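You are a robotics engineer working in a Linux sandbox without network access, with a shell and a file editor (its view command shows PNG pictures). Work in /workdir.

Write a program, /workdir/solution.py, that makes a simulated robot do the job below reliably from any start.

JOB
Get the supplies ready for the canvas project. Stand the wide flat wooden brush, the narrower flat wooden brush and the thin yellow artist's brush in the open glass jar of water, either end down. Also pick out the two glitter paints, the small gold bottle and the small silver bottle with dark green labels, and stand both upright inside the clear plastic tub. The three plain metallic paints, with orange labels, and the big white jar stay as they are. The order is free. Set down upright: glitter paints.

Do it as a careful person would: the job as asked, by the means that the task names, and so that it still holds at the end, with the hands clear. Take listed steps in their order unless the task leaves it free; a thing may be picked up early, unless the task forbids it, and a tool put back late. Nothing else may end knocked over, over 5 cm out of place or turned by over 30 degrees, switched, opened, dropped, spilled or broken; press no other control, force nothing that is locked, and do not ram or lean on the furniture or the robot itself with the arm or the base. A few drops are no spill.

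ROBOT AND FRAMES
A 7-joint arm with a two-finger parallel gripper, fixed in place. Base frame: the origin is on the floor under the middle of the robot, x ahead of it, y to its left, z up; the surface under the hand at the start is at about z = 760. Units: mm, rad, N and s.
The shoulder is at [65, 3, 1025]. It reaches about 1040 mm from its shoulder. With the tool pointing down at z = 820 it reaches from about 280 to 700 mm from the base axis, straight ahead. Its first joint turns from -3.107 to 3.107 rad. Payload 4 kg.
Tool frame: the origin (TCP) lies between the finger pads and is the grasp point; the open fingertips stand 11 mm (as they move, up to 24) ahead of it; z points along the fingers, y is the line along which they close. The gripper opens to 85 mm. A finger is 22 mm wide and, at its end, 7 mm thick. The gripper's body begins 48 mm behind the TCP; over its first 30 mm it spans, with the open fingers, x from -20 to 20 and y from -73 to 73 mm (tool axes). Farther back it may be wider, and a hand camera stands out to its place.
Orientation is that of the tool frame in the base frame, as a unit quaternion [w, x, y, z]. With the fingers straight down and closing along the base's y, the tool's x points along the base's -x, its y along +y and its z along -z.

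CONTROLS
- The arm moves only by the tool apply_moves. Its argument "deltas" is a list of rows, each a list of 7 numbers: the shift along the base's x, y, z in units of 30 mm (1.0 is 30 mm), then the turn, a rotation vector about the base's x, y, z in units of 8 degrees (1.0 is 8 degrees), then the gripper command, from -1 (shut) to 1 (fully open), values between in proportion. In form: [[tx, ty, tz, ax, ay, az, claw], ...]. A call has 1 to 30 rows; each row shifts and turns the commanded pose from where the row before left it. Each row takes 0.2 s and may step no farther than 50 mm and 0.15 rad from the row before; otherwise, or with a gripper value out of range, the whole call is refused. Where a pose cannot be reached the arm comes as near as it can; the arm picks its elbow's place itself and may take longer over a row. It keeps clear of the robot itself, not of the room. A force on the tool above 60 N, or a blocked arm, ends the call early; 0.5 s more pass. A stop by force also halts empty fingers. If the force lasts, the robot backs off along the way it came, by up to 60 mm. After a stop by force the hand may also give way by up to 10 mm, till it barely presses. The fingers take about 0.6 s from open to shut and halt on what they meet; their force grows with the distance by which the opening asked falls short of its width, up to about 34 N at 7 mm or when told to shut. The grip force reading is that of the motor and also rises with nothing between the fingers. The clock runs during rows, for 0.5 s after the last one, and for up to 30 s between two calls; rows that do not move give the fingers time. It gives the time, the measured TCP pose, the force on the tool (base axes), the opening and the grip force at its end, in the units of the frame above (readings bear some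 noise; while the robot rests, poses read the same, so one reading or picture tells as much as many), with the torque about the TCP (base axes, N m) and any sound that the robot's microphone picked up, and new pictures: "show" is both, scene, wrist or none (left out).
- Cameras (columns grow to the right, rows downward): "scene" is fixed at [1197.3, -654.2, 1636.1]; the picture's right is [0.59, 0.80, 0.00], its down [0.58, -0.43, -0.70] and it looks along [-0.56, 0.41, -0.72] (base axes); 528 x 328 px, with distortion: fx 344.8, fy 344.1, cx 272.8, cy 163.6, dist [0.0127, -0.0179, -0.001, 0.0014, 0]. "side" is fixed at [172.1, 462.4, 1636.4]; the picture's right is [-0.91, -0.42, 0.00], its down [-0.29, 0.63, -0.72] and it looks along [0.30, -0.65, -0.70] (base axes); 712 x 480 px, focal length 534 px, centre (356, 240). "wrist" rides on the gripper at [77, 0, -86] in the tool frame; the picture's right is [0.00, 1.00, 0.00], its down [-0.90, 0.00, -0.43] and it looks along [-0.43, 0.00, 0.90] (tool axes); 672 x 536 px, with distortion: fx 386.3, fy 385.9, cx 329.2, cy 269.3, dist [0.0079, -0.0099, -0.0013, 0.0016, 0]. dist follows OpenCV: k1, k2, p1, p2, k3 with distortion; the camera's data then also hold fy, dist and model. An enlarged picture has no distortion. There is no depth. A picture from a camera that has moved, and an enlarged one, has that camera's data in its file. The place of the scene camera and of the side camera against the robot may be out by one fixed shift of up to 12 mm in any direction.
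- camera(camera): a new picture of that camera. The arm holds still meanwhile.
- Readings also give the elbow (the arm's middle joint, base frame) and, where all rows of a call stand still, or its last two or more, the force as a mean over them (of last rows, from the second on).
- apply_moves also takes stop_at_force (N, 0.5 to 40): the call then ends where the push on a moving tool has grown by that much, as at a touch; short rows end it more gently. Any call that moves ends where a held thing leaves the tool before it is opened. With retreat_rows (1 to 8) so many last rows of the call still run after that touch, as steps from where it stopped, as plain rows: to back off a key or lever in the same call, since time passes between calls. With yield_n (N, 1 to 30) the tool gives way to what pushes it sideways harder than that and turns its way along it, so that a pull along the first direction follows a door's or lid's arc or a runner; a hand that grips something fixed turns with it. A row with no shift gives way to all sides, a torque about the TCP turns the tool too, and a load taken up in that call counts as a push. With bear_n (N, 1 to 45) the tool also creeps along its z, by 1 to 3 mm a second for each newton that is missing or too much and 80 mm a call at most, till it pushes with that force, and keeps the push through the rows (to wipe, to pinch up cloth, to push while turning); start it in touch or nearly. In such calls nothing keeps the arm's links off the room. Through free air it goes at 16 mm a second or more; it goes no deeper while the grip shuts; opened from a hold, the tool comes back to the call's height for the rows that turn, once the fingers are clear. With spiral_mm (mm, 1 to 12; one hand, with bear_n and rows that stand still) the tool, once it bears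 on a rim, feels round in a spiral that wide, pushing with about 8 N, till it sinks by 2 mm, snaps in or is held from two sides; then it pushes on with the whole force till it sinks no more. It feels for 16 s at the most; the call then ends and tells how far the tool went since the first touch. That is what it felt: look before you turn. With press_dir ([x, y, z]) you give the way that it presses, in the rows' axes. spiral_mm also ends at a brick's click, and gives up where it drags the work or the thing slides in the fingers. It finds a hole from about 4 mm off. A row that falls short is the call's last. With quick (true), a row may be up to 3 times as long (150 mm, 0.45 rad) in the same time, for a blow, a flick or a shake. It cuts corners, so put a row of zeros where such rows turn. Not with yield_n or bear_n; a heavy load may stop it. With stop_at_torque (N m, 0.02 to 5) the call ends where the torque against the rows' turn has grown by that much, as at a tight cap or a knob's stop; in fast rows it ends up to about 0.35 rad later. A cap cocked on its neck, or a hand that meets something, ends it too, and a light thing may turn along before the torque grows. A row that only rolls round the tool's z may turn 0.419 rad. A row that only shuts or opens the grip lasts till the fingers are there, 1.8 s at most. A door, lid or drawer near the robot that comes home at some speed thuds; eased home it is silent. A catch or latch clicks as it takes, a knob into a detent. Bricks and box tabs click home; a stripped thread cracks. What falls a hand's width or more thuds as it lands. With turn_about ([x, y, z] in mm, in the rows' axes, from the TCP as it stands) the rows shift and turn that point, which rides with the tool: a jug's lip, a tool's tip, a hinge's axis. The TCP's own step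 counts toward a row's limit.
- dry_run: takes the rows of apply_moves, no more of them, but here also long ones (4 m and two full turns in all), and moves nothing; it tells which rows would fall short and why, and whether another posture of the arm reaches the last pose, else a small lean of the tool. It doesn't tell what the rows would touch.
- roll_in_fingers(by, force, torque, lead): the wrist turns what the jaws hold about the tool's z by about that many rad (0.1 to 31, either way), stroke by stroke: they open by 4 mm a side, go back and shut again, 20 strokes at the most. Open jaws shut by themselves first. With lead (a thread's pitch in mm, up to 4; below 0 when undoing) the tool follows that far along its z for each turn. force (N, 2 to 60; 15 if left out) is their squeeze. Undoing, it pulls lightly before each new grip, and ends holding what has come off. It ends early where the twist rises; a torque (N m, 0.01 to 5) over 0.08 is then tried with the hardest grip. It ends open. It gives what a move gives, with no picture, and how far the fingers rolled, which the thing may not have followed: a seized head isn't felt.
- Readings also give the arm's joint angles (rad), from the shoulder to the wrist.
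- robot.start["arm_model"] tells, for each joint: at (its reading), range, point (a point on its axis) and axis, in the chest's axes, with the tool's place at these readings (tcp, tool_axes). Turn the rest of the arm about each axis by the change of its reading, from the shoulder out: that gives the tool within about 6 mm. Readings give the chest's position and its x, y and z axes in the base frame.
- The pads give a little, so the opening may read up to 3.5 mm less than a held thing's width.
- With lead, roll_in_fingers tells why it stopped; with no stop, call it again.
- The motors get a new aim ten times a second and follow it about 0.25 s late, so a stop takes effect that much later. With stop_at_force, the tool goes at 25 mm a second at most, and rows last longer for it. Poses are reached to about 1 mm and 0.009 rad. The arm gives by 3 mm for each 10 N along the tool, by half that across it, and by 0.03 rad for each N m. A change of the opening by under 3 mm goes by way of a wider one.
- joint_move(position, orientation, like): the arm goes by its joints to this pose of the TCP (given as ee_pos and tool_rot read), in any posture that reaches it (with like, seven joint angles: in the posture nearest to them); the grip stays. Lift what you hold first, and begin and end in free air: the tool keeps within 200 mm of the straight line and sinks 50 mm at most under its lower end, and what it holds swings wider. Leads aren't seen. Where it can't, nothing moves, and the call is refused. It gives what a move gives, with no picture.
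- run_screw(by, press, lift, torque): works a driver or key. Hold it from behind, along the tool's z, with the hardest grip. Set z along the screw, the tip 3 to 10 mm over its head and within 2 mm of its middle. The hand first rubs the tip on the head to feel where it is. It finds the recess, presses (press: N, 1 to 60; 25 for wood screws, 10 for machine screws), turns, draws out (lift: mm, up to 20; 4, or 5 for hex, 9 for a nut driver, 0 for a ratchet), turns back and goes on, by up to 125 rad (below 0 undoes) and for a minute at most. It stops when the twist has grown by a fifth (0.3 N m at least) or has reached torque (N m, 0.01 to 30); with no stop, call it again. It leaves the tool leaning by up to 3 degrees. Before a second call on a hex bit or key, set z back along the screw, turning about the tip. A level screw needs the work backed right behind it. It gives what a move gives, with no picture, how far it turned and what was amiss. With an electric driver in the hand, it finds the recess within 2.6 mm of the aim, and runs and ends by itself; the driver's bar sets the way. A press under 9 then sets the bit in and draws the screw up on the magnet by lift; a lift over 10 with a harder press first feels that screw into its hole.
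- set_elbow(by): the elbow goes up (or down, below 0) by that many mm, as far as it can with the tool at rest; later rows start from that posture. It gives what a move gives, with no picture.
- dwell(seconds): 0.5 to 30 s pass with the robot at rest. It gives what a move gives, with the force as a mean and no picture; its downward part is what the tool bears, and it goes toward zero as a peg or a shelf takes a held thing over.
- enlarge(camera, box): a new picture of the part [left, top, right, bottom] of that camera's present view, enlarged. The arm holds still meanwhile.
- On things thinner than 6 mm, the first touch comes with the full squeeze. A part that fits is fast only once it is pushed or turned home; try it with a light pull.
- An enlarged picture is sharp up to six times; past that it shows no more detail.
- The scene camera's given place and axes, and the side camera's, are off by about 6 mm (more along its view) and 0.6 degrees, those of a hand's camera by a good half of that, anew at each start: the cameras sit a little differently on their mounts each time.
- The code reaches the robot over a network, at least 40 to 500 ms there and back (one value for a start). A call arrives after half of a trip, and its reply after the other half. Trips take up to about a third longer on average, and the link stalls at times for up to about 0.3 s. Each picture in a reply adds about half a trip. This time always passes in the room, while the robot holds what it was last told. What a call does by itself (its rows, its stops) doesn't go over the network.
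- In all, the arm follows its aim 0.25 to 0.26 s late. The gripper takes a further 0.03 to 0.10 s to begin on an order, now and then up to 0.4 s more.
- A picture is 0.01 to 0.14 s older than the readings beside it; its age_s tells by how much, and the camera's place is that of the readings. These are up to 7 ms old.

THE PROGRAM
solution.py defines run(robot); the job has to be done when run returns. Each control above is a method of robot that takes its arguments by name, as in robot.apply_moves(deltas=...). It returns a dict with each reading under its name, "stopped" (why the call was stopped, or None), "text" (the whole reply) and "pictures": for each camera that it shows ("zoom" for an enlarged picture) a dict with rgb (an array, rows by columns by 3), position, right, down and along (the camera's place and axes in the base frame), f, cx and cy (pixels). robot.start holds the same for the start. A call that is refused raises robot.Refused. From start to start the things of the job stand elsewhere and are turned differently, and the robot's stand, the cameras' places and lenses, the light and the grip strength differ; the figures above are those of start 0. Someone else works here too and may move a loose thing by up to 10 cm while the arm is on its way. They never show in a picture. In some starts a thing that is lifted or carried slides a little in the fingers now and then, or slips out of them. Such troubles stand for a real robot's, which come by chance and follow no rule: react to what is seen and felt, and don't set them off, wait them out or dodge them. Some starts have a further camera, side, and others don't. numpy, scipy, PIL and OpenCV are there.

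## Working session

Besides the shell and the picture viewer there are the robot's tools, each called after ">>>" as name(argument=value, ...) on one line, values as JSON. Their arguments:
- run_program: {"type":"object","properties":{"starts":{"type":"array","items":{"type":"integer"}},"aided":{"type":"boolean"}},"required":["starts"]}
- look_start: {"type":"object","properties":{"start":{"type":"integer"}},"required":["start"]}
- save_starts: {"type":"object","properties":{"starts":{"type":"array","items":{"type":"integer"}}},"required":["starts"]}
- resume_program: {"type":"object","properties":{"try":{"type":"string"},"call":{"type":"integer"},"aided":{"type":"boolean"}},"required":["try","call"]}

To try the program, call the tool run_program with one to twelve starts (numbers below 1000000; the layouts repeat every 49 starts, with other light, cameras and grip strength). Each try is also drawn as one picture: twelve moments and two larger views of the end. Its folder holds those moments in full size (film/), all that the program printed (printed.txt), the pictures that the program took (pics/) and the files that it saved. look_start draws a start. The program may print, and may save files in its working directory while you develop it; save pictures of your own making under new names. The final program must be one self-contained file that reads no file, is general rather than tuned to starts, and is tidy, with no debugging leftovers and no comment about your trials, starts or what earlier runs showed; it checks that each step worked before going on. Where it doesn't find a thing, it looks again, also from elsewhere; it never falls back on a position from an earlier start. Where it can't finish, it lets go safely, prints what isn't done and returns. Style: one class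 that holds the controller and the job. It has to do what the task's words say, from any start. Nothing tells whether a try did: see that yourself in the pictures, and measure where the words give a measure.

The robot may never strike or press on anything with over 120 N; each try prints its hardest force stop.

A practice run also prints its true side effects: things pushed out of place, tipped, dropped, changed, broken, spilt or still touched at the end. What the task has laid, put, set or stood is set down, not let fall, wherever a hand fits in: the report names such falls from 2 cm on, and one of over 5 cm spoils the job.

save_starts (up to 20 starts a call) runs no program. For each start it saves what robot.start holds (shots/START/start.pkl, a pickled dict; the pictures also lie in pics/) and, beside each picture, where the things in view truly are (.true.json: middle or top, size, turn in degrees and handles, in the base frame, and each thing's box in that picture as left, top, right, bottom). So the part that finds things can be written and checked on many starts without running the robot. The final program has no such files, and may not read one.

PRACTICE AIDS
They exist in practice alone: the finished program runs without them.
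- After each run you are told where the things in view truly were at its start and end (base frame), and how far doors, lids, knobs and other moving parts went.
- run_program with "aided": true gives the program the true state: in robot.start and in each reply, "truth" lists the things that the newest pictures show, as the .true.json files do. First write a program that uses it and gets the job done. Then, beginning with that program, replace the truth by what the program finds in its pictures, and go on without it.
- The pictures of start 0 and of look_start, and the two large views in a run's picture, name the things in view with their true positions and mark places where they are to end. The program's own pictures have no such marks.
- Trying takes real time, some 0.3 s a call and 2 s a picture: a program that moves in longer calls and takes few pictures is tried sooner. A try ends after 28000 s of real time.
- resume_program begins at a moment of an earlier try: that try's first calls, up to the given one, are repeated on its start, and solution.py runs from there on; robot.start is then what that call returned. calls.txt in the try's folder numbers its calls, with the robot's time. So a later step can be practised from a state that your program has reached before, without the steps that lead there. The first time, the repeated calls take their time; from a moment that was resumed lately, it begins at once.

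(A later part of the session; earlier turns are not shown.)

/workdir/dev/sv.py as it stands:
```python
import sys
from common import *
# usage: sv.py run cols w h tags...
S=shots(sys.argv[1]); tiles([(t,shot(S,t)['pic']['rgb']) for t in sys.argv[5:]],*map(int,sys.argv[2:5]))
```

```bash
cd /workdir/dev; cat base4.py; cat exp4.py
```

```text
import numpy as np, cv2, pickle
from scipy.spatial.transform import Rotation as Rot
UP=np.array([0,0,1.]); rad=np.radians
def unit(v): v=np.asarray(v,float); return v/np.linalg.norm(v)
def hd(az): return np.array([np.cos(az),np.sin(az),0])
def frame(az,pitch,bank=0.0):
    z=hd(az)*np.cos(pitch)-UP*np.sin(pitch); x=hd(az)*np.sin(pitch)+UP*np.cos(pitch)
    return np.column_stack([x,np.cross(z,x),z])@Rot.from_rotvec([bank,0,0]).as_matrix()
def quat(R):
    q=Rot.from_matrix(R).as_quat(); return [q[3],q[0],q[1],q[2]]
def mat(q): return Rot.from_quat([q[1],q[2],q[3],q[0]]).as_matrix()
def P(p,az,pitch,bank=0.0): return np.array([*p,az,pitch,bank],float)
def sh(q,d): return q+np.r_[d,0,0,0]
def bearing(p): return np.arctan2(p[1],p[0])
CAM=np.array([77.,0,-86]); SH=np.array([62,0,1025.])
def tipahead(w): return np.interp(w,[0,20,40,60,85],[24,23.5,22,18.5,11])
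KNOWN={'stopped','clock','ee_pos','tool_rot','wrist_force','moment','width','grip_force','joint angles','elbow','chest position','chest axes','pictures','truth','mean force',"joints allow a turn about the tool's z of"}
def log(*a):
    with open('log.txt','a') as f: print(*a,file=f)
def proj(c,P):
    d=np.asarray(P,float)-c['position']; z=d@c['along']
    return np.stack([c['cx']+c['f']*(d@c['right'])/z,c['cy']+c.get('fy',c['f'])*(d@c['down'])/z],-1)
def boxat(c,P,half):
    u=proj(c,P); h=half*c['f']/((np.asarray(P)-c['position'])@c['along']); return [u[0]-h,u[1]-h*.75,u[0]+h,u[1]+h*.75]
def ease(p,R):
    w=p-309.5*R[:,2]-SH; d=np.linalg.norm(w)
    if d>722 or d<290: return -1
    a=np.arccos((421**2+d*d-314**2)/(2*421*d)); u=w/d; up=unit(UP-u*u[2]); e=421*(np.cos(a)*u+np.sin(a)*up)
    return min(1.95-np.arccos(unit(w-e)@R[:,2]),(722-d)/100,(d-290)/150)
def aim(eye,target,az=None):
    d=np.asarray(target,float)-eye; az=bearing(d) if az is None else az
    pitch=np.arctan2(-d[2],d@hd(az))-rad(25.4)
    return P(eye-frame(az,pitch)@CAM,az,pitch)
def hand(w):
    t=tipahead(w); Q=[]
    for sg in (1,-1):
        for z,o,x in [(t,7,11),(t-10,7,11),(t-19,9,11),(t-28,17,12),(t-38,21,14),(t-50,26,20),(t-62,30,20)]:
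            Q+=[(a,sg*(w/2+c),z) for a in (-x,0,x) for c in (0,o/2,o)]
    for z in (-48,-63,-78): Q+=[(a,c,z) for a in (-20,20) for c in np.linspace(-68,68,13)]
    for z in (-80,-100,-130,-160): Q+=[(42*np.cos(a),42*np.sin(a),z) for a in np.arange(0,6.28,0.35)]
    return np.array(Q)
def clear(Q,obs):
    m=1e9
    for c,r,h in obs: m=min(m,np.maximum(np.linalg.norm(Q[:,:2]-c[:2],axis=1)-r,Q[:,2]-h).min())
    return m
class B:
    def __init__(s,robot):
        s.r=robot; s.T={}; s.held=''; s.take(robot.start); s.claw=1.0; s.shots=[]; s.cams=robot.start.get('pictures') or {}
        for k,c in s.cams.items(): s.keep('start_'+k,c,robot.start)
    def keep(s,tag,c,r):
        c=dict(c); c['png']=cv2.imencode('.png',c.pop('rgb'))[1]
        s.shots.append({'tag':tag,'pic':c,'p':s.p,'R':s.R,'w':s.last['width'],'T':dict(s.T),'seen':[t['name'] for t in r.get('truth') or []],'held':s.held,'t':s.last['clock']})
    def take(s,r):
        if 'ee_pos' in r: s.last=r; s.p=np.array(r['ee_pos'],float); s.R=mat(r['tool_rot'])
        for t in r.get('truth') or []:
            o=s.T.get(t['name'])
            if o and r.get('pictures') and t['name']!=s.held and 'cap' not in t['name'] and 'lid' not in t['name'] and np.linalg.norm(np.array(o['centre'])-t['centre'])>6: log('!!! MOVED',t['name'],o['centre'],t['centre'],o.get('yaw'),t.get('yaw'),t.get('tilt'),'tcp',s.p)
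            s.T[t['name']]=t
        return r
    def jm(s,q):
        a=bearing(q); rel=q[3]-a
        like=[a,0.2,0,1.3,0,1.3,rel] if abs(rel)<2.3 else [a-0.3,0.3,0.4,1.5,-0.2,1.3,-2.6]
        r=s.take(s.r.joint_move(position=list(map(float,q[:3])),orientation=list(map(float,quat(frame(*q[3:])))),like=list(map(float,like)))); s.q=q.copy(); s.cR=frame(*q[3:]); s.rep('jm',q)
    def rep(s,tag,q):
        r=s.last; log(tag,np.round(q[:3],1),np.round(np.degrees(q[3:])),'->',np.round(s.p-q[:3],1),'q',np.round(r['joint angles'],1),'w',r['width'],'g',r['grip_force'],'F',r['wrist_force'],'t',r['clock'],(r['stopped'] or '')[:60],[ (k,v) for k,v in r.items() if k not in KNOWN and k!='text'] or '')
    def rows(s,qs,step,turn):
        rows=[]; a=s.q; R=s.cR
        for q in qs:
            n=int(max(1,np.ceil(np.linalg.norm((q-a)[:3])/step),np.ceil(np.linalg.norm((q-a)[3:])/turn)))
            for i in range(1,n+1):
                R2=frame(*(a+(q-a)*i/n)[3:]); rows.append(list((q-a)[:3]/n/30)+list(Rot.from_matrix(R2@R.T).as_rotvec()/rad(8))+[s.claw]); R=R2
            a=q
        return rows,R
    def can(s,*qs):
        k=1
        while len(s.rows(qs,80*k,0.3*k)[0])>30: k*=1.3
        r=s.r.dry_run(deltas=s.rows(qs,80*k,0.3*k)[0])
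        if 'would fall short' in r: log('DRY',r['would fall short'])
        return 'would fall short' not in r
    def swing(s,q):
        a=s.q.copy(); b=q.copy(); a[2]=max(a[2],1080); b[2]=max(b[2],1080); s.go(a); s.jm(b); s.go(q)
    def go(s,*qs,step=35,turn=0.11,**kw):
        rows,R=s.rows(qs,step,turn); a=qs[-1]
        for i in range(0,len(rows),30):
            r=s.take(s.r.apply_moves(deltas=rows[i:i+30],**kw)); bad=r['stopped'] or any('out of reach' in k for k in r)
            if bad: break
        s.rep('go',a)
        if bad:
            from scipy.optimize import least_squares
            s.q=P(s.p,*least_squares(lambda e:(frame(*e)-s.R).ravel(),s.q[3:]).x); s.cR=s.R.copy()
        else: s.q,s.cR=a.copy(),R
        return not bad
    def travel(s,q,z=1040,then=()):
        a=s.q.copy(); b=q.copy(); a[2]=max(a[2],z); b[2]=max(b[2],z); qs=[a]
        for t in (0.25,0.5,0.75):
            m=a+(b-a)*t; m[:2]=hd(bearing(a)+(bearing(b)-bearing(a))*t)[:2]*(np.hypot(*a[:2])*(1-t)+np.hypot(*b[:2])*t); qs.append(m)
        if not s.can(*qs,b,q,*then): return s.swing(q)
        return s.go(*qs,b,q)
    def grip(s,w,n=3):
        s.claw=float(np.clip(w/42.5-1,-1,1)); r=s.take(s.r.apply_moves(deltas=[[0]*6+[s.claw]]*n)); s.rep('grip %d'%w,s.q); return r
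    def pic(s,tag,cam='wrist',at=None):
        if at is None: r=s.take(s.r.camera(camera=cam)); c=r['pictures'][cam]; s.cams[cam]=c
        else:
            h,w=s.cams[cam]['rgb'].shape[:2]; box=[int(np.clip(b,0,m)) for b,m in zip(boxat(s.cams[cam],*at),(w,h,w,h))]
            if box[2]-box[0]<20 or box[3]-box[1]<20: return
            r=s.take(s.r.enlarge(camera=cam,box=box)); c=r['pictures']['zoom']
        s.keep(tag,c,r); return c
    def tell(s,n,tag):
        s.pic(tag); t=s.T[n]; log('   TRUE',tag,n,t['centre'],t['yaw'],t['tilt'],t['foot_top_z'],'in tool',np.round((np.array(t['centre'])-s.p)@s.R,1),'' if n in s.shots[-1]['seen'] else 'UNSEEN'); return t
    def shot(s,tag,eye,target,az=None,zoom=None):
        (s.swing if tag in ('jar0','st2','br1','st1_0','st1_1','end1') else s.travel)(aim(eye,target,az)); s.pic(tag)
        if zoom is not None: s.pic(tag+'_zoom','wrist',zoom)
def run(robot):
    b=B(robot)
    try: job(b)
    finally: pickle.dump(b.shots,open('shots.pkl','wb'))
import numpy as np, cv2, pickle
from scipy.spatial.transform import Rotation as Rot
UP=np.array([0,0,1.]); rad=np.radians
def unit(v): v=np.asarray(v,float); return v/np.linalg.norm(v)
def hd(az): return np.array([np.cos(az),np.sin(az),0])
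def frame(az,pitch,bank=0.0):
    z=hd(az)*np.cos(pitch)-UP*np.sin(pitch); x=hd(az)*np.sin(pitch)+UP*np.cos(pitch)
    return np.column_stack([x,np.cross(z,x),z])@Rot.from_rotvec([bank,0,0]).as_matrix()
def quat(R):
    q=Rot.from_matrix(R).as_quat(); return [q[3],q[0],q[1],q[2]]
def mat(q): return Rot.from_quat([q[1],q[2],q[3],q[0]]).as_matrix()
def P(p,az,pitch,bank=0.0): return np.array([*p,az,pitch,bank],float)
def sh(q,d): return q+np.r_[d,0,0,0]
def bearing(p): return np.arctan2(p[1],p[0])
CAM=np.array([77.,0,-86]); SH=np.array([62,0,1025.])
def tipahead(w): return np.interp(w,[0,20,40,60,85],[24,23.5,22,18.5,11])
KNOWN={'stopped','clock','ee_pos','tool_rot','wrist_force','moment','width','grip_force','joint angles','elbow','chest position','chest axes','pictures','truth','mean force',"joints allow a turn about the tool's z of"}
def log(*a):
    with open('log.txt','a') as f: print(*a,file=f)
def proj(c,P):
    d=np.asarray(P,float)-c['position']; z=d@c['along']
    return np.stack([c['cx']+c['f']*(d@c['right'])/z,c['cy']+c.get('fy',c['f'])*(d@c['down'])/z],-1)
def boxat(c,P,half):
    u=proj(c,P); h=half*c['f']/((np.asarray(P)-c['position'])@c['along']); return [u[0]-h,u[1]-h*.75,u[0]+h,u[1]+h*.75]
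def ease(p,R):
    w=p-309.5*R[:,2]-SH; d=np.linalg.norm(w)
    if d>722 or d<290: return -1
    a=np.arccos((421**2+d*d-314**2)/(2*421*d)); u=w/d; up=unit(UP-u*u[2]); e=421*(np.cos(a)*u+np.sin(a)*up)
    return min(1.95-np.arccos(unit(w-e)@R[:,2]),(722-d)/100,(d-290)/150)
def aim(eye,target,az=None):
    d=np.asarray(target,float)-eye; az=bearing(d) if az is None else az
    pitch=np.arctan2(-d[2],d@hd(az))-rad(25.4)
    return P(eye-frame(az,pitch)@CAM,az,pitch)
def hand(w):
    t=tipahead(w); Q=[]
    for sg in (1,-1):
        for z,o,x in [(t,7,11),(t-10,7,11),(t-19,9,11),(t-28,17,12),(t-38,21,14),(t-50,26,20),(t-62,30,20)]:
            Q+=[(a,sg*(w/2+c),z) for a in (-x,0,x) for c in (0,o/2,o)]
    for z in (-48,-63,-78): Q+=[(a,c,z) for a in (-20,20) for c in np.linspace(-68,68,13)]
    for z in (-80,-100,-130,-160): Q+=[(42*np.cos(a),42*np.sin(a),z) for a in np.arange(0,6.28,0.35)]
    return np.array(Q)
def clear(Q,obs):
    m=1e9
    for c,r,h in obs: m=min(m,np.maximum(np.linalg.norm(Q[:,:2]-c[:2],axis=1)-r,Q[:,2]-h).min())
    return m
class B:
    def __init__(s,robot):
        s.r=robot; s.T={}; s.held=''; s.take(robot.start); s.claw=1.0; s.shots=[]; s.cams=robot.start['pictures']
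        for k,c in s.cams.items(): s.keep('start_'+k,c,robot.start)
    def keep(s,tag,c,r):
        c=dict(c); c['png']=cv2.imencode('.png',c.pop('rgb'))[1]
        s.shots.append({'tag':tag,'pic':c,'p':s.p,'R':s.R,'w':s.last['width'],'T':dict(s.T),'seen':[t['name'] for t in r.get('truth') or []],'held':s.held,'t':s.last['clock']})
    def take(s,r):
        if 'ee_pos' in r: s.last=r; s.p=np.array(r['ee_pos'],float); s.R=mat(r['tool_rot'])
        for t in r.get('truth') or []:
            o=s.T.get(t['name'])
            if o and r.get('pictures') and t['name']!=s.held and 'cap' not in t['name'] and 'lid' not in t['name'] and np.linalg.norm(np.array(o['centre'])-t['centre'])>6: log('!!! MOVED',t['name'],o['centre'],t['centre'],o.get('yaw'),t.get('yaw'),t.get('tilt'),'tcp',s.p)
            s.T[t['name']]=t
        return r
    def jm(s,q):
        a=bearing(q); rel=q[3]-a
        like=[a,0.2,0,1.3,0,1.3,rel] if abs(rel)<2.3 else [a-0.3,0.3,0.4,1.5,-0.2,1.3,-2.6]
        r=s.take(s.r.joint_move(position=list(map(float,q[:3])),orientation=list(map(float,quat(frame(*q[3:])))),like=list(map(float,like)))); s.q=q.copy(); s.cR=frame(*q[3:]); s.rep('jm',q)
    def rep(s,tag,q):
        r=s.last; log(tag,np.round(q[:3],1),np.round(np.degrees(q[3:])),'->',np.round(s.p-q[:3],1),'q',np.round(r['joint angles'],1),'w',r['width'],'g',r['grip_force'],'F',r['wrist_force'],'t',r['clock'],(r['stopped'] or '')[:60],[ (k,v) for k,v in r.items() if k not in KNOWN and k!='text'] or '')
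    def rows(s,qs,step,turn):
        rows=[]; a=s.q; R=s.cR
        for q in qs:
            n=int(max(1,np.ceil(np.linalg.norm((q-a)[:3])/step),np.ceil(np.linalg.norm((q-a)[3:])/turn)))
            for i in range(1,n+1):
                R2=frame(*(a+(q-a)*i/n)[3:]); rows.append(list((q-a)[:3]/n/30)+list(Rot.from_matrix(R2@R.T).as_rotvec()/rad(8))+[s.claw]); R=R2
            a=q
        return rows,R
    def can(s,*qs):
        k=1
        while len(s.rows(qs,80*k,0.3*k)[0])>30: k*=1.3
        r=s.r.dry_run(deltas=s.rows(qs,80*k,0.3*k)[0])
        if 'would fall short' in r: log('DRY',r['would fall short'])
        return 'would fall short' not in r
    def swing(s,q):
        a=s.q.copy(); b=q.copy(); a[2]=max(a[2],1080); b[2]=max(b[2],1080); s.go(a); s.jm(b); s.go(q)
    def go(s,*qs,step=35,turn=0.11,**kw):
        rows,R=s.rows(qs,step,turn); a=qs[-1]
        for i in range(0,len(rows),30):
            r=s.take(s.r.apply_moves(deltas=rows[i:i+30],**kw)); bad=r['stopped'] or any('out of reach' in k for k in r)
            if bad: break
        s.rep('go',a)
        if bad:
            from scipy.optimize import least_squares
            s.q=P(s.p,*least_squares(lambda e:(frame(*e)-s.R).ravel(),s.q[3:]).x); s.cR=s.R.copy()
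        else: s.q,s.cR=a.copy(),R
        return not bad
    def travel(s,q,z=1040,then=()):
        a=s.q.copy(); b=q.copy(); a[2]=max(a[2],z); b[2]=max(b[2],z); qs=[a]
        for t in (0.25,0.5,0.75):
            m=a+(b-a)*t; m[:2]=hd(bearing(a)+(bearing(b)-bearing(a))*t)[:2]*(np.hypot(*a[:2])*(1-t)+np.hypot(*b[:2])*t); qs.append(m)
        if not s.can(*qs,b,q,*then): return s.swing(q)
        return s.go(*qs,b,q)
    def grip(s,w,n=3):
        s.claw=float(np.clip(w/42.5-1,-1,1)); r=s.take(s.r.apply_moves(deltas=[[0]*6+[s.claw]]*n)); s.rep('grip %d'%w,s.q); return r
    def pic(s,tag,cam='wrist',at=None):
        if at is None: r=s.take(s.r.camera(camera=cam)); c=r['pictures'][cam]; s.cams[cam]=c
        else:
            h,w=s.cams[cam]['rgb'].shape[:2]; box=[int(np.clip(b,0,m)) for b,m in zip(boxat(s.cams[cam],*at),(w,h,w,h))]
            if box[2]-box[0]<20 or box[3]-box[1]<20: return
            r=s.take(s.r.enlarge(camera=cam,box=box)); c=r['pictures']['zoom']
        s.keep(tag,c,r); return c
    def tell(s,n,tag):
        s.pic(tag); t=s.T[n]; log('   TRUE',tag,n,t['centre'],t['yaw'],t['tilt'],t['foot_top_z'],'in tool',np.round((np.array(t['centre'])-s.p)@s.R,1),'' if n in s.shots[-1]['seen'] else 'UNSEEN'); return t
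    def shot(s,tag,eye,target,az=None,zoom=None):
        (s.swing if tag in ('jar0','st2','br1','st1_0','st1_1','end1') else s.travel)(aim(eye,target,az)); s.pic(tag)
        if zoom is not None: s.pic(tag+'_zoom','wrist',zoom)
def run(robot):
    b=B(robot)
    try: job(b)
    finally: pickle.dump(b.shots,open('shots.pkl','wb'))
def job(b):
    C=lambda n: np.array(b.T[n]['centre'])
    for i,a in enumerate(rad([0,-40,-80])):
        q=aim(hd(a)*450+UP*1340,hd(a)*590+UP*760,a)
        b.jm(q) if i==0 else b.travel(q); b.pic('scan%d'%i)
    st=C('round display stand'); az=bearing(st); f,l=hd(az),hd(az+np.pi/2); s0=st*[1,1,0]
    j0=C('rinsing jar')*[1,1,0]; ja=bearing(j0)
    b.shot('jar0',j0+hd(ja)*60+UP*1150,j0+UP*800,ja); b.shot('jar1',j0+hd(ja)*60+hd(ja+1.57)*130+UP*1150,j0+UP*800,ja-1.5)
    b.shot('st2',s0-f*140-l*150+UP*1130,s0-f*10-l*30+UP*860,az+0.5,(s0+UP*870,190)); b.shot('st1',s0-f*90+UP*1170,s0-f*10+UP*860,az,(s0+UP*870,190)); b.shot('st0',s0-f*140+l*150+UP*1130,s0-f*10+l*30+UP*860,az-0.5,(s0+UP*870,190))
    b.shot('br1',s0-f*240+l*60+UP*1080,s0-f*239+l*60+UP*760,az); b.shot('br0',s0-f*240-l*100+UP*1080,s0-f*239-l*100+UP*760,az)
    for k,(n,width,L,s,op) in enumerate([('wide chip brush',20,97,-50,32),('narrow chip brush',20,97,-50,32),('yellow artist brush',7,90,-45,26)]):
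      dragged=False
      for attempt in range(4):
        b.held=''; t=b.T[n]; c=C(n); ca=bearing(c); y=rad(t['yaw']); y=ca+(y-ca+np.pi)%(2*np.pi)-np.pi
        if t['foot_top_z'][1]>900 or t['centre'][2]<700: break
        ha=y-np.pi if y>ca-0.6 else y+np.pi
        b.swing(aim(c*[1,1,0]-hd(y)*130+UP*1060,c,ha)); t=b.tell(n,'look%d'%k); y=rad(t['yaw']); c=C(n)
        pit=np.arcsin(np.clip((t['foot_top_z'][1]-t['foot_top_z'][0]-10)/(2*L),0,1)) if t['centre'][2]<790 else rad(26); a=hd(y)*np.cos(pit)+UP*np.sin(pit); left=hd(y+np.pi/2)
        pitch=rad(96)+pit; bank=-np.arccos(min(1,np.cos(rad(t['tilt']))/np.cos(pit)))*(k==0); R=frame(ha,pitch,bank); z=R[:,2]; g=c+a*s
        if k==1 and not dragged and np.linalg.norm(C('yellow artist brush')-c)<30:
            top=P(c-a*35-left*2-z*28,ha,pitch); dragged=True
            b.grip(0); b.go(sh(top,-z*60)); b.pic('predrag'); b.go(sh(top,-z*8),step=10); b.go(sh(top,z*6),step=2,stop_at_force=2); b.held=n
            b.go(sh(b.q,-left*14),step=2,bear_n=3); b.go(sh(b.q,-z*70)); b.grip(32); b.tell(n,'dragged'); continue
        tcp=P(g-z*(tipahead(width)-(11 if pit>0.2 else 2)),ha,pitch,bank)
        b.grip(op); b.go(sh(tcp,-z*60+UP*40)); b.tell(n,'pre%d'%k); b.go(sh(tcp,-z*30),step=10); t2=b.tell(n,'near%d'%k)
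        if np.linalg.norm(C(n)-c)>2: continue
        b.go(tcp,step=4,stop_at_force=3)
        b.held=n; b.grip(0); t=b.tell(n,'gripped%d'%k)
        foot=(C(n)+a*L-b.p)@b.R
        b.go(sh(b.q,UP*60),step=15); b.tell(n,'lifted%d'%k)
        if b.last['width']<3: b.grip(85); continue
        jar=C('rinsing jar'); ja=bearing(jar); pitch=rad(20)
        u=max((ease(jar+UP*95,frame(ja+d,pitch)),ja+d) for d in rad(np.arange(-100,1,10)))[1]; R=frame(u,pitch); off=[-10,-18,-22][k]
        tip=np.array([jar[0],jar[1],765])+hd(u)*off; hover=P(tip-R@foot+UP*140,u,pitch)
        b.travel(P(hover[:3]-hd(u)*70+UP*10+hd(u+1.57)*85,u,rad(60)),1060,[hover,sh(hover,-UP*150),sh(hover,-UP*140-R[:,2]*70)]); b.tell(n,'jarlook%d'%k)
        if b.last['width']<3: b.grip(85); b.pic('lost','scene'); continue
        tip[:2]+=(C('rinsing jar')-jar)[:2]; jar=C('rinsing jar'); low=P(tip-R@foot,u,pitch)
        b.go(sh(low,UP*140-hd(u)*50),sh(low,UP*140)); b.tell(n,'hover%d'%k)
        for cam in ('scene','side'):
            if cam in b.cams: b.pic('hover%d_%s'%(k,cam),cam,(jar+UP*100,260))
        if b.last['width']<3: b.grip(85); continue
        low[:2]+=(C('rinsing jar')-jar)[:2]; jar=C('rinsing jar')
        b.go(sh(low,UP*140))
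        if b.go(sh(low,UP*20),step=8,stop_at_force=2): b.go(sh(low,-UP*12),step=3,stop_at_force=2)
        b.tell(n,'down%d'%k)
        if b.p[2]>low[2]+60:
            log('RIM'); b.go(sh(low,UP*160)); b.travel(P(f*600+l*150+UP*900,az-np.pi,rad(96)),1060); b.go(sh(b.q,-UP*160),step=8,stop_at_force=2); b.grip(50); b.go(sh(b.q,UP*100)); b.grip(85); b.tell(n,'laid'); continue
        b.pic('down%d_scene'%k,'scene',(jar+UP*50,200))
        b.grip(width+14); b.held=''; b.go(sh(b.q,-R[:,2]*70),step=15); b.go(sh(b.q,UP*130)); b.grip(85)
        j0=jar*[1,1,0]; b.shot('in%d'%k,j0-hd(u)*90+UP*1160,j0+UP*860,u); b.shot('in%db'%k,j0-hd(u)*20+hd(u+1.57)*120+UP*1160,j0+UP*860,u-0.6); b.tell(n,'x'); b.shots.pop()
        break
    Y=Rot.from_rotvec(UP*rad(b.T['round display stand']['yaw']+90)).as_matrix()
    names=sorted(['silver glitter paint bottle','gold glitter paint bottle'],key=lambda n:-np.hypot(*C(n)[:2]))
    for k,n in enumerate(names):
      for attempt in range(3):
        b.held=''
        b.shot('st1_%d'%k,s0-f*90+UP*1170,s0-f*10+UP*860,az); t=b.T[n]; c=C(n)
        if t['tilt']>20: break
        tub=C('clear mixing tub')
        obs=[(s0+Y@[57,26,0],62,958),(tub,71,888)]
        for o in [s0+Y@[7,-56,0],s0+Y@[-18,-102,0],s0+Y@[30,-110,0],C(names[1-k])]: obs+=[(o,17.5,893),(o,14.5,925)]
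        g=c+UP*43; best=(-1e9,)
        for d in range(-70,71,10):
          for pitch in range(30,71,5):
            R=frame(bearing(c)+rad(d),rad(pitch)); tcp=g-R[:,2]*13
            if ease(tcp+UP*110,R)<0.07: continue
            cl=clear(tcp+hand(38)@R.T,obs); sc=min(cl,8)+pitch*0.03-abs(d)*0.02
            if sc>best[0]: best=(sc,cl,d,pitch,R,tcp)
        _,cl,d,pitch,R,tcp=best; log('plan',cl,d,pitch); tcp=P(tcp,bearing(c)+rad(d),rad(pitch))
        b.grip(38); b.travel(sh(tcp,UP*90),1020,[tcp,sh(tcp,UP*110)]); b.tell(n,'bpre%d'%k); b.go(sh(tcp,UP*35),step=10); b.tell(n,'bnear%d'%k)
        if np.linalg.norm(C(n)-c)>2: continue
        g2=tub+f*[22,-22][k]; g2[2]=g[2]
        path=c+(g2-c)*np.linspace(0,1,30)[:,None]; lift=max(h for o,r,h in obs+[(tub,200,888)] if np.linalg.norm((path-o)[:,:2],axis=1).min()<r+26)+14-821
        b.go(tcp,step=5,stop_at_force=3); b.held=n; b.grip(0); b.tell(n,'bgripped%d'%k); b.go(sh(tcp,UP*lift),step=15); b.tell(n,'blifted%d'%k)
        if b.last['width']<3: b.grip(85); continue
        put=P(g2-frame(az,rad(pitch))[:,2]*13,az,rad(pitch)); b.go(sh(put,UP*lift),step=15); b.tell(n,'bover%d'%k)
        if b.last['width']<3: b.grip(85); continue
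        put[:2]+=(C('clear mixing tub')-tub)[:2]; b.go(sh(put,UP*lift))
        if b.go(sh(put,UP*18),step=10,stop_at_force=4): b.go(sh(put,-UP*10),step=3,stop_at_force=2)
        b.tell(n,'bdown%d'%k); b.grip(40); b.held=''; b.go(sh(b.q,UP*80)); b.tell(n,'bleft%d'%k); b.grip(85); break
    b.shot('end1',s0-f*90+UP*1170,s0-f*10+UP*860,az); b.shot('end0',s0-f*140+l*150+UP*1130,s0-f*10+l*30+UP*860,az-0.5)
```

```bash
cd /workdir; cd dev; cat t_bot.py t_brush.py t_cls.py t_round.py t_cue.py; ls ../runs
```

```text
from vt2 import *
NM=['gold glitter paint bottle','silver glitter paint bottle','gold paint bottle','pearl paint bottle','silver paint bottle']
for run in RUNS:
    st=[V(run,'st%d'%i) for i in range(3)]; v=st[0]; c=tr(v,'round display stand'); t=time.time()
    Y=Rotation.from_rotvec(UP*np.radians(v.T['round display stand']['yaw']+90)).as_matrix()
    T=[tr(v,n) for n in NM[:2]]+[c+Y@o for o in ([7,-56,0],[-18,-102,0],[26,-119,0])]
    P,s=locate(BOTTLE,st,grid(make_pose([c[0],c[1],821]),160,4),10,20)
    out=[]
    for p,k in zip(P,s):
        d=[apart(p,q) for q in T]; i=int(np.argmin(d)); out.append('%d:%.1f,%.2f'%(i,d[i],k) if d[i]<25 else 'x%.2f'%k)
    print(run[9:],*out,round(time.time()-t,1))
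    out=[]
    for k in (0,1):
      for tag in ('bpre','bnear'):
        v=V(run,tag+str(k)); g=V(run,'bgripped%d'%k); n=g.s['held']; c=tr(v,n)
        P,s=locate(BOTTLE,[v],grid(make_pose([c[0]+3,c[1]-2,821]),14,2),2,6); out.append('%s %.2f'%((P[0,:2]-c[:2]).round(1),s[0]))
    print('     ',*out)
from vt2 import *
BN={'wide chip brush':WIDE,'narrow chip brush':NARROW,'yellow artist brush':YELLOW}
def tpose(v,n,pit=26):
    t=v.T[n]; y=np.radians(t['yaw']); pit=np.radians(pit if t['centre'][2]>790 else 0); p=make_pose(t['centre'],y,-pit); p[:3]-=body_axes(p)[0]*(45 if 'yel' in n else 50); return p
def find_brush(shape,views,centre,reach):
    starts=[]
    for z,pitch in ((767,0),(775,-12),(785,-26)):
        G=grid(make_pose([centre[0],centre[1],z],0,rad(pitch)),reach,5 if shape is not YELLOW else 3)
        cs=np.array([sample(v.cues,project(v,G[:,:3])) for v in views]).sum(0)
        G=G[cs[:,ORANGE if shape is YELLOW else WOOD]>0.6*np.maximum(cs[:,SEEN],1)]
        starts.append((G[:,None]+np.arange(0,2*np.pi,rad(6 if shape is not YELLOW else 3))[:,None]*np.eye(6)[3]).reshape(-1,6))
    starts=np.concatenate(starts)
    return locate(shape,views,starts,6,12,(3,3,4,0.04,0.06,0 if shape.is_round else 0.1),24),len(starts)
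if __name__=='__main__':
  for run in RUNS:
    vs=[V(run,'br0'),V(run,'br1')]; c=tr(vs[0],'narrow chip brush')
    for n,shape in BN.items():
        t=time.time(); (P,s),N=find_brush(shape,vs,c,160); T=tpose(vs[0],n); e=P[0]-T; o=[k for k in range(len(P)) if apart(P[k],P[0])>15]
        print(run[9:],n[:4],e[:3].round(1),np.degrees([(e[3]+np.pi)%(2*np.pi)-np.pi,*e[4:]]).round(1),'%.2f/%.2f'%(s[0],s[o[0]] if o else 0),N,round(time.time()-t,1))
from vt2 import *
NM=['gold glitter paint bottle','silver glitter paint bottle','gold paint bottle','pearl paint bottle','silver paint bottle']
rows=[]
for run in [RUNS[i] for i in (0,5,7,8)]:
    row=[]
    st=[V(run,'st%d'%i) for i in range(3)]; v=st[0]; c=tr(v,'round display stand')
    Y=Rotation.from_rotvec(UP*np.radians(v.T['round display stand']['yaw']+90)).as_matrix()
    T=[tr(v,n) for n in NM[:2]]+[c+Y@o for o in ([7,-56,0],[-18,-102,0],[26,-119,0])]
    zs=[V(run,'st%d_zoom'%i) for i in range(3)]
    for t in T:
      for v in zs:
        a=bearing(v.eye-t)+np.radians(np.linspace(-70,70,110)); z=np.arange(925,818,-0.4)
        r=np.interp(z,[893,900],[17.3,13.5])
        P=t*[1,1,0]+r[:,None,None]*level(a)+z[:,None,None]*UP
        row.append(sample(v.rgb,project(v,P))); row.append(np.zeros((len(z),3,3)))
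      row.append(np.full((len(z),6,3),255))
    rows.append(np.hstack(row))
v=V(RUNS[1],'st1'); c=tr(v,'base paint jar')
cv2.imwrite('a.png',np.vstack(rows).astype(np.uint8)[...,::-1])
ims=[]
for z in (822,921):
  for tag in ('st0','st1','st2'):
    v=V(RUNS[1],tag); g=np.arange(80,-80,-1/1.8); P=c*[1,1,0]+np.stack(np.broadcast_arrays(g[:,None],g[None,:],z),-1); im=sample(v.rgb,project(v,P)).astype(np.uint8)
    a=np.radians(np.arange(0,360,6)); e=np.stack([np.cos(a),np.sin(a)],1); e=e/(abs(e)**4).sum(1,keepdims=True)**.25*[51,54.5]
    for x,y in e: cv2.circle(im,(int((80-y)*1.8),int((80-x)*1.8)),1,(255,0,0),-1)
    ims.append(im)
im=np.hstack(ims); a=np.vstack(rows).astype(np.uint8); w=min(im.shape[1],a.shape[1]); cv2.imwrite('a.png',np.vstack([a[:,:w],im[:,:w]])[...,::-1])
from vt2 import *
def show(n,res,t): 
    P,s=res; o=[k for k in range(len(P)) if apart(P[k],P[0])>25]
    return '%s %s %.2f/%.2f'%(n,(P[0,:2]-t[:2]).round(1),s[0],s[o[0]] if o else 0)
for run in RUNS:
    sc=[V(run,'scan%d'%i) for i in range(3)]; v=sc[0]; t=time.time(); out=[run[4:]]
    G=grid(make_pose([0,0,821]),1100,8); G=G[(np.hypot(G[:,0],G[:,1])>650)&(G[:,0]>0)]
    out.append(show('stand',locate(STAND,sc,G),tr(v,'round display stand'))); t1=time.time()
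    G=grid(make_pose([0,0,760]),780,6); G=G[(np.hypot(G[:,0],G[:,1])>220)&(G[:,0]>-200)]
    out.append(show('jar',locate(JAR,sc,G,8),tr(v,'rinsing jar'))); t2=time.time()
    j=tr(v,'rinsing jar'); out.append(show('jar0',locate(JAR,[V(run,'jar0')],grid(make_pose([j[0]+31,j[1]+17,760]),130,4)),j))
    st=[V(run,'st%d'%i) for i in range(3)]; c=tr(v,'round display stand'); G=grid(make_pose([c[0],c[1],821]),150,4)
    out.append(show('tub',locate(TUB,st,G),tr(v,'clear mixing tub'))); out.append(show('big',locate(BIG_JAR,st,G),tr(v,'base paint jar')))
    print(*out,round(t1-t,1),round(t2-t1,1),_c[run][1] if 0 else '')
from t_brush import *
import vt2
it=[]
for run in RUNS:
    out=[]
    for tag in ('br0','look0'):
      v=V(run,tag); w=vt2._c[run][1]; c=cv2.GaussianBlur(v.rgb,None,1)/w; warm=np.log((c[...,0]+c[...,1]+.1)/(2*c[...,2]+.1)); gr=np.log((c[...,1]+.05)/(c[...,2]+.05))
      for n in list(BN)[:2]:
        p=tpose(v,n); A=body_axes(p)
        for S,Y in ((np.linspace(-30,70,30),[-4,4]),(np.linspace(118,138,10),[-6,6]))+(((np.linspace(-30,50,10),[-22,-26]),) if 'wide' in n else ()):
            Q=p[:3]+np.array([(s,y,3) for s in S for y in Y])@A; out.append('%.2f'%np.median(sample(warm,project(v,Q))))
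      out.append('|')
    print(run[9:],w,*out)
    if run[-4:] in ('1032','1042','1055'): it+=[(run,v.rgb[60:400,200:520]),('warm',(warm[60:400,200:520]+0.1)*700),('g/b',(gr[60:400,200:520]+0.1)*700)]
tiles(it,6,300,320)
002_start1
004_start0
005_start0
006_start1
007_start1
007_start2
007_start3
007_start4
007_start5
007_start6
007_start7
007_start8
008_start11
008_start12
008_start26
008_start9
009_start51
010_start1031
010_start1032
011_start1032
012_start1029
012_start1030
012_start1034
012_start1035
012_start1040
012_start1041
012_start1042
012_start1045
012_start1051
012_start1055
012_start1057
013_start1051
```

View /workdir/start0/pics/000_scene.png

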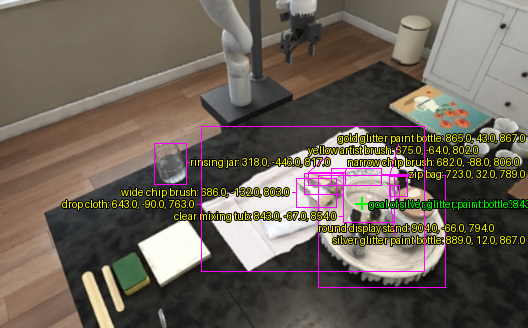

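```bash
cd /workdir/dev; python3 sv.py 012_start1034 4 420 335 scan0 scan1 st1 br0 look0 near0 gripped0 hover0 in2 bpre0 bnear0 bover0
```

```text
(no output)
```

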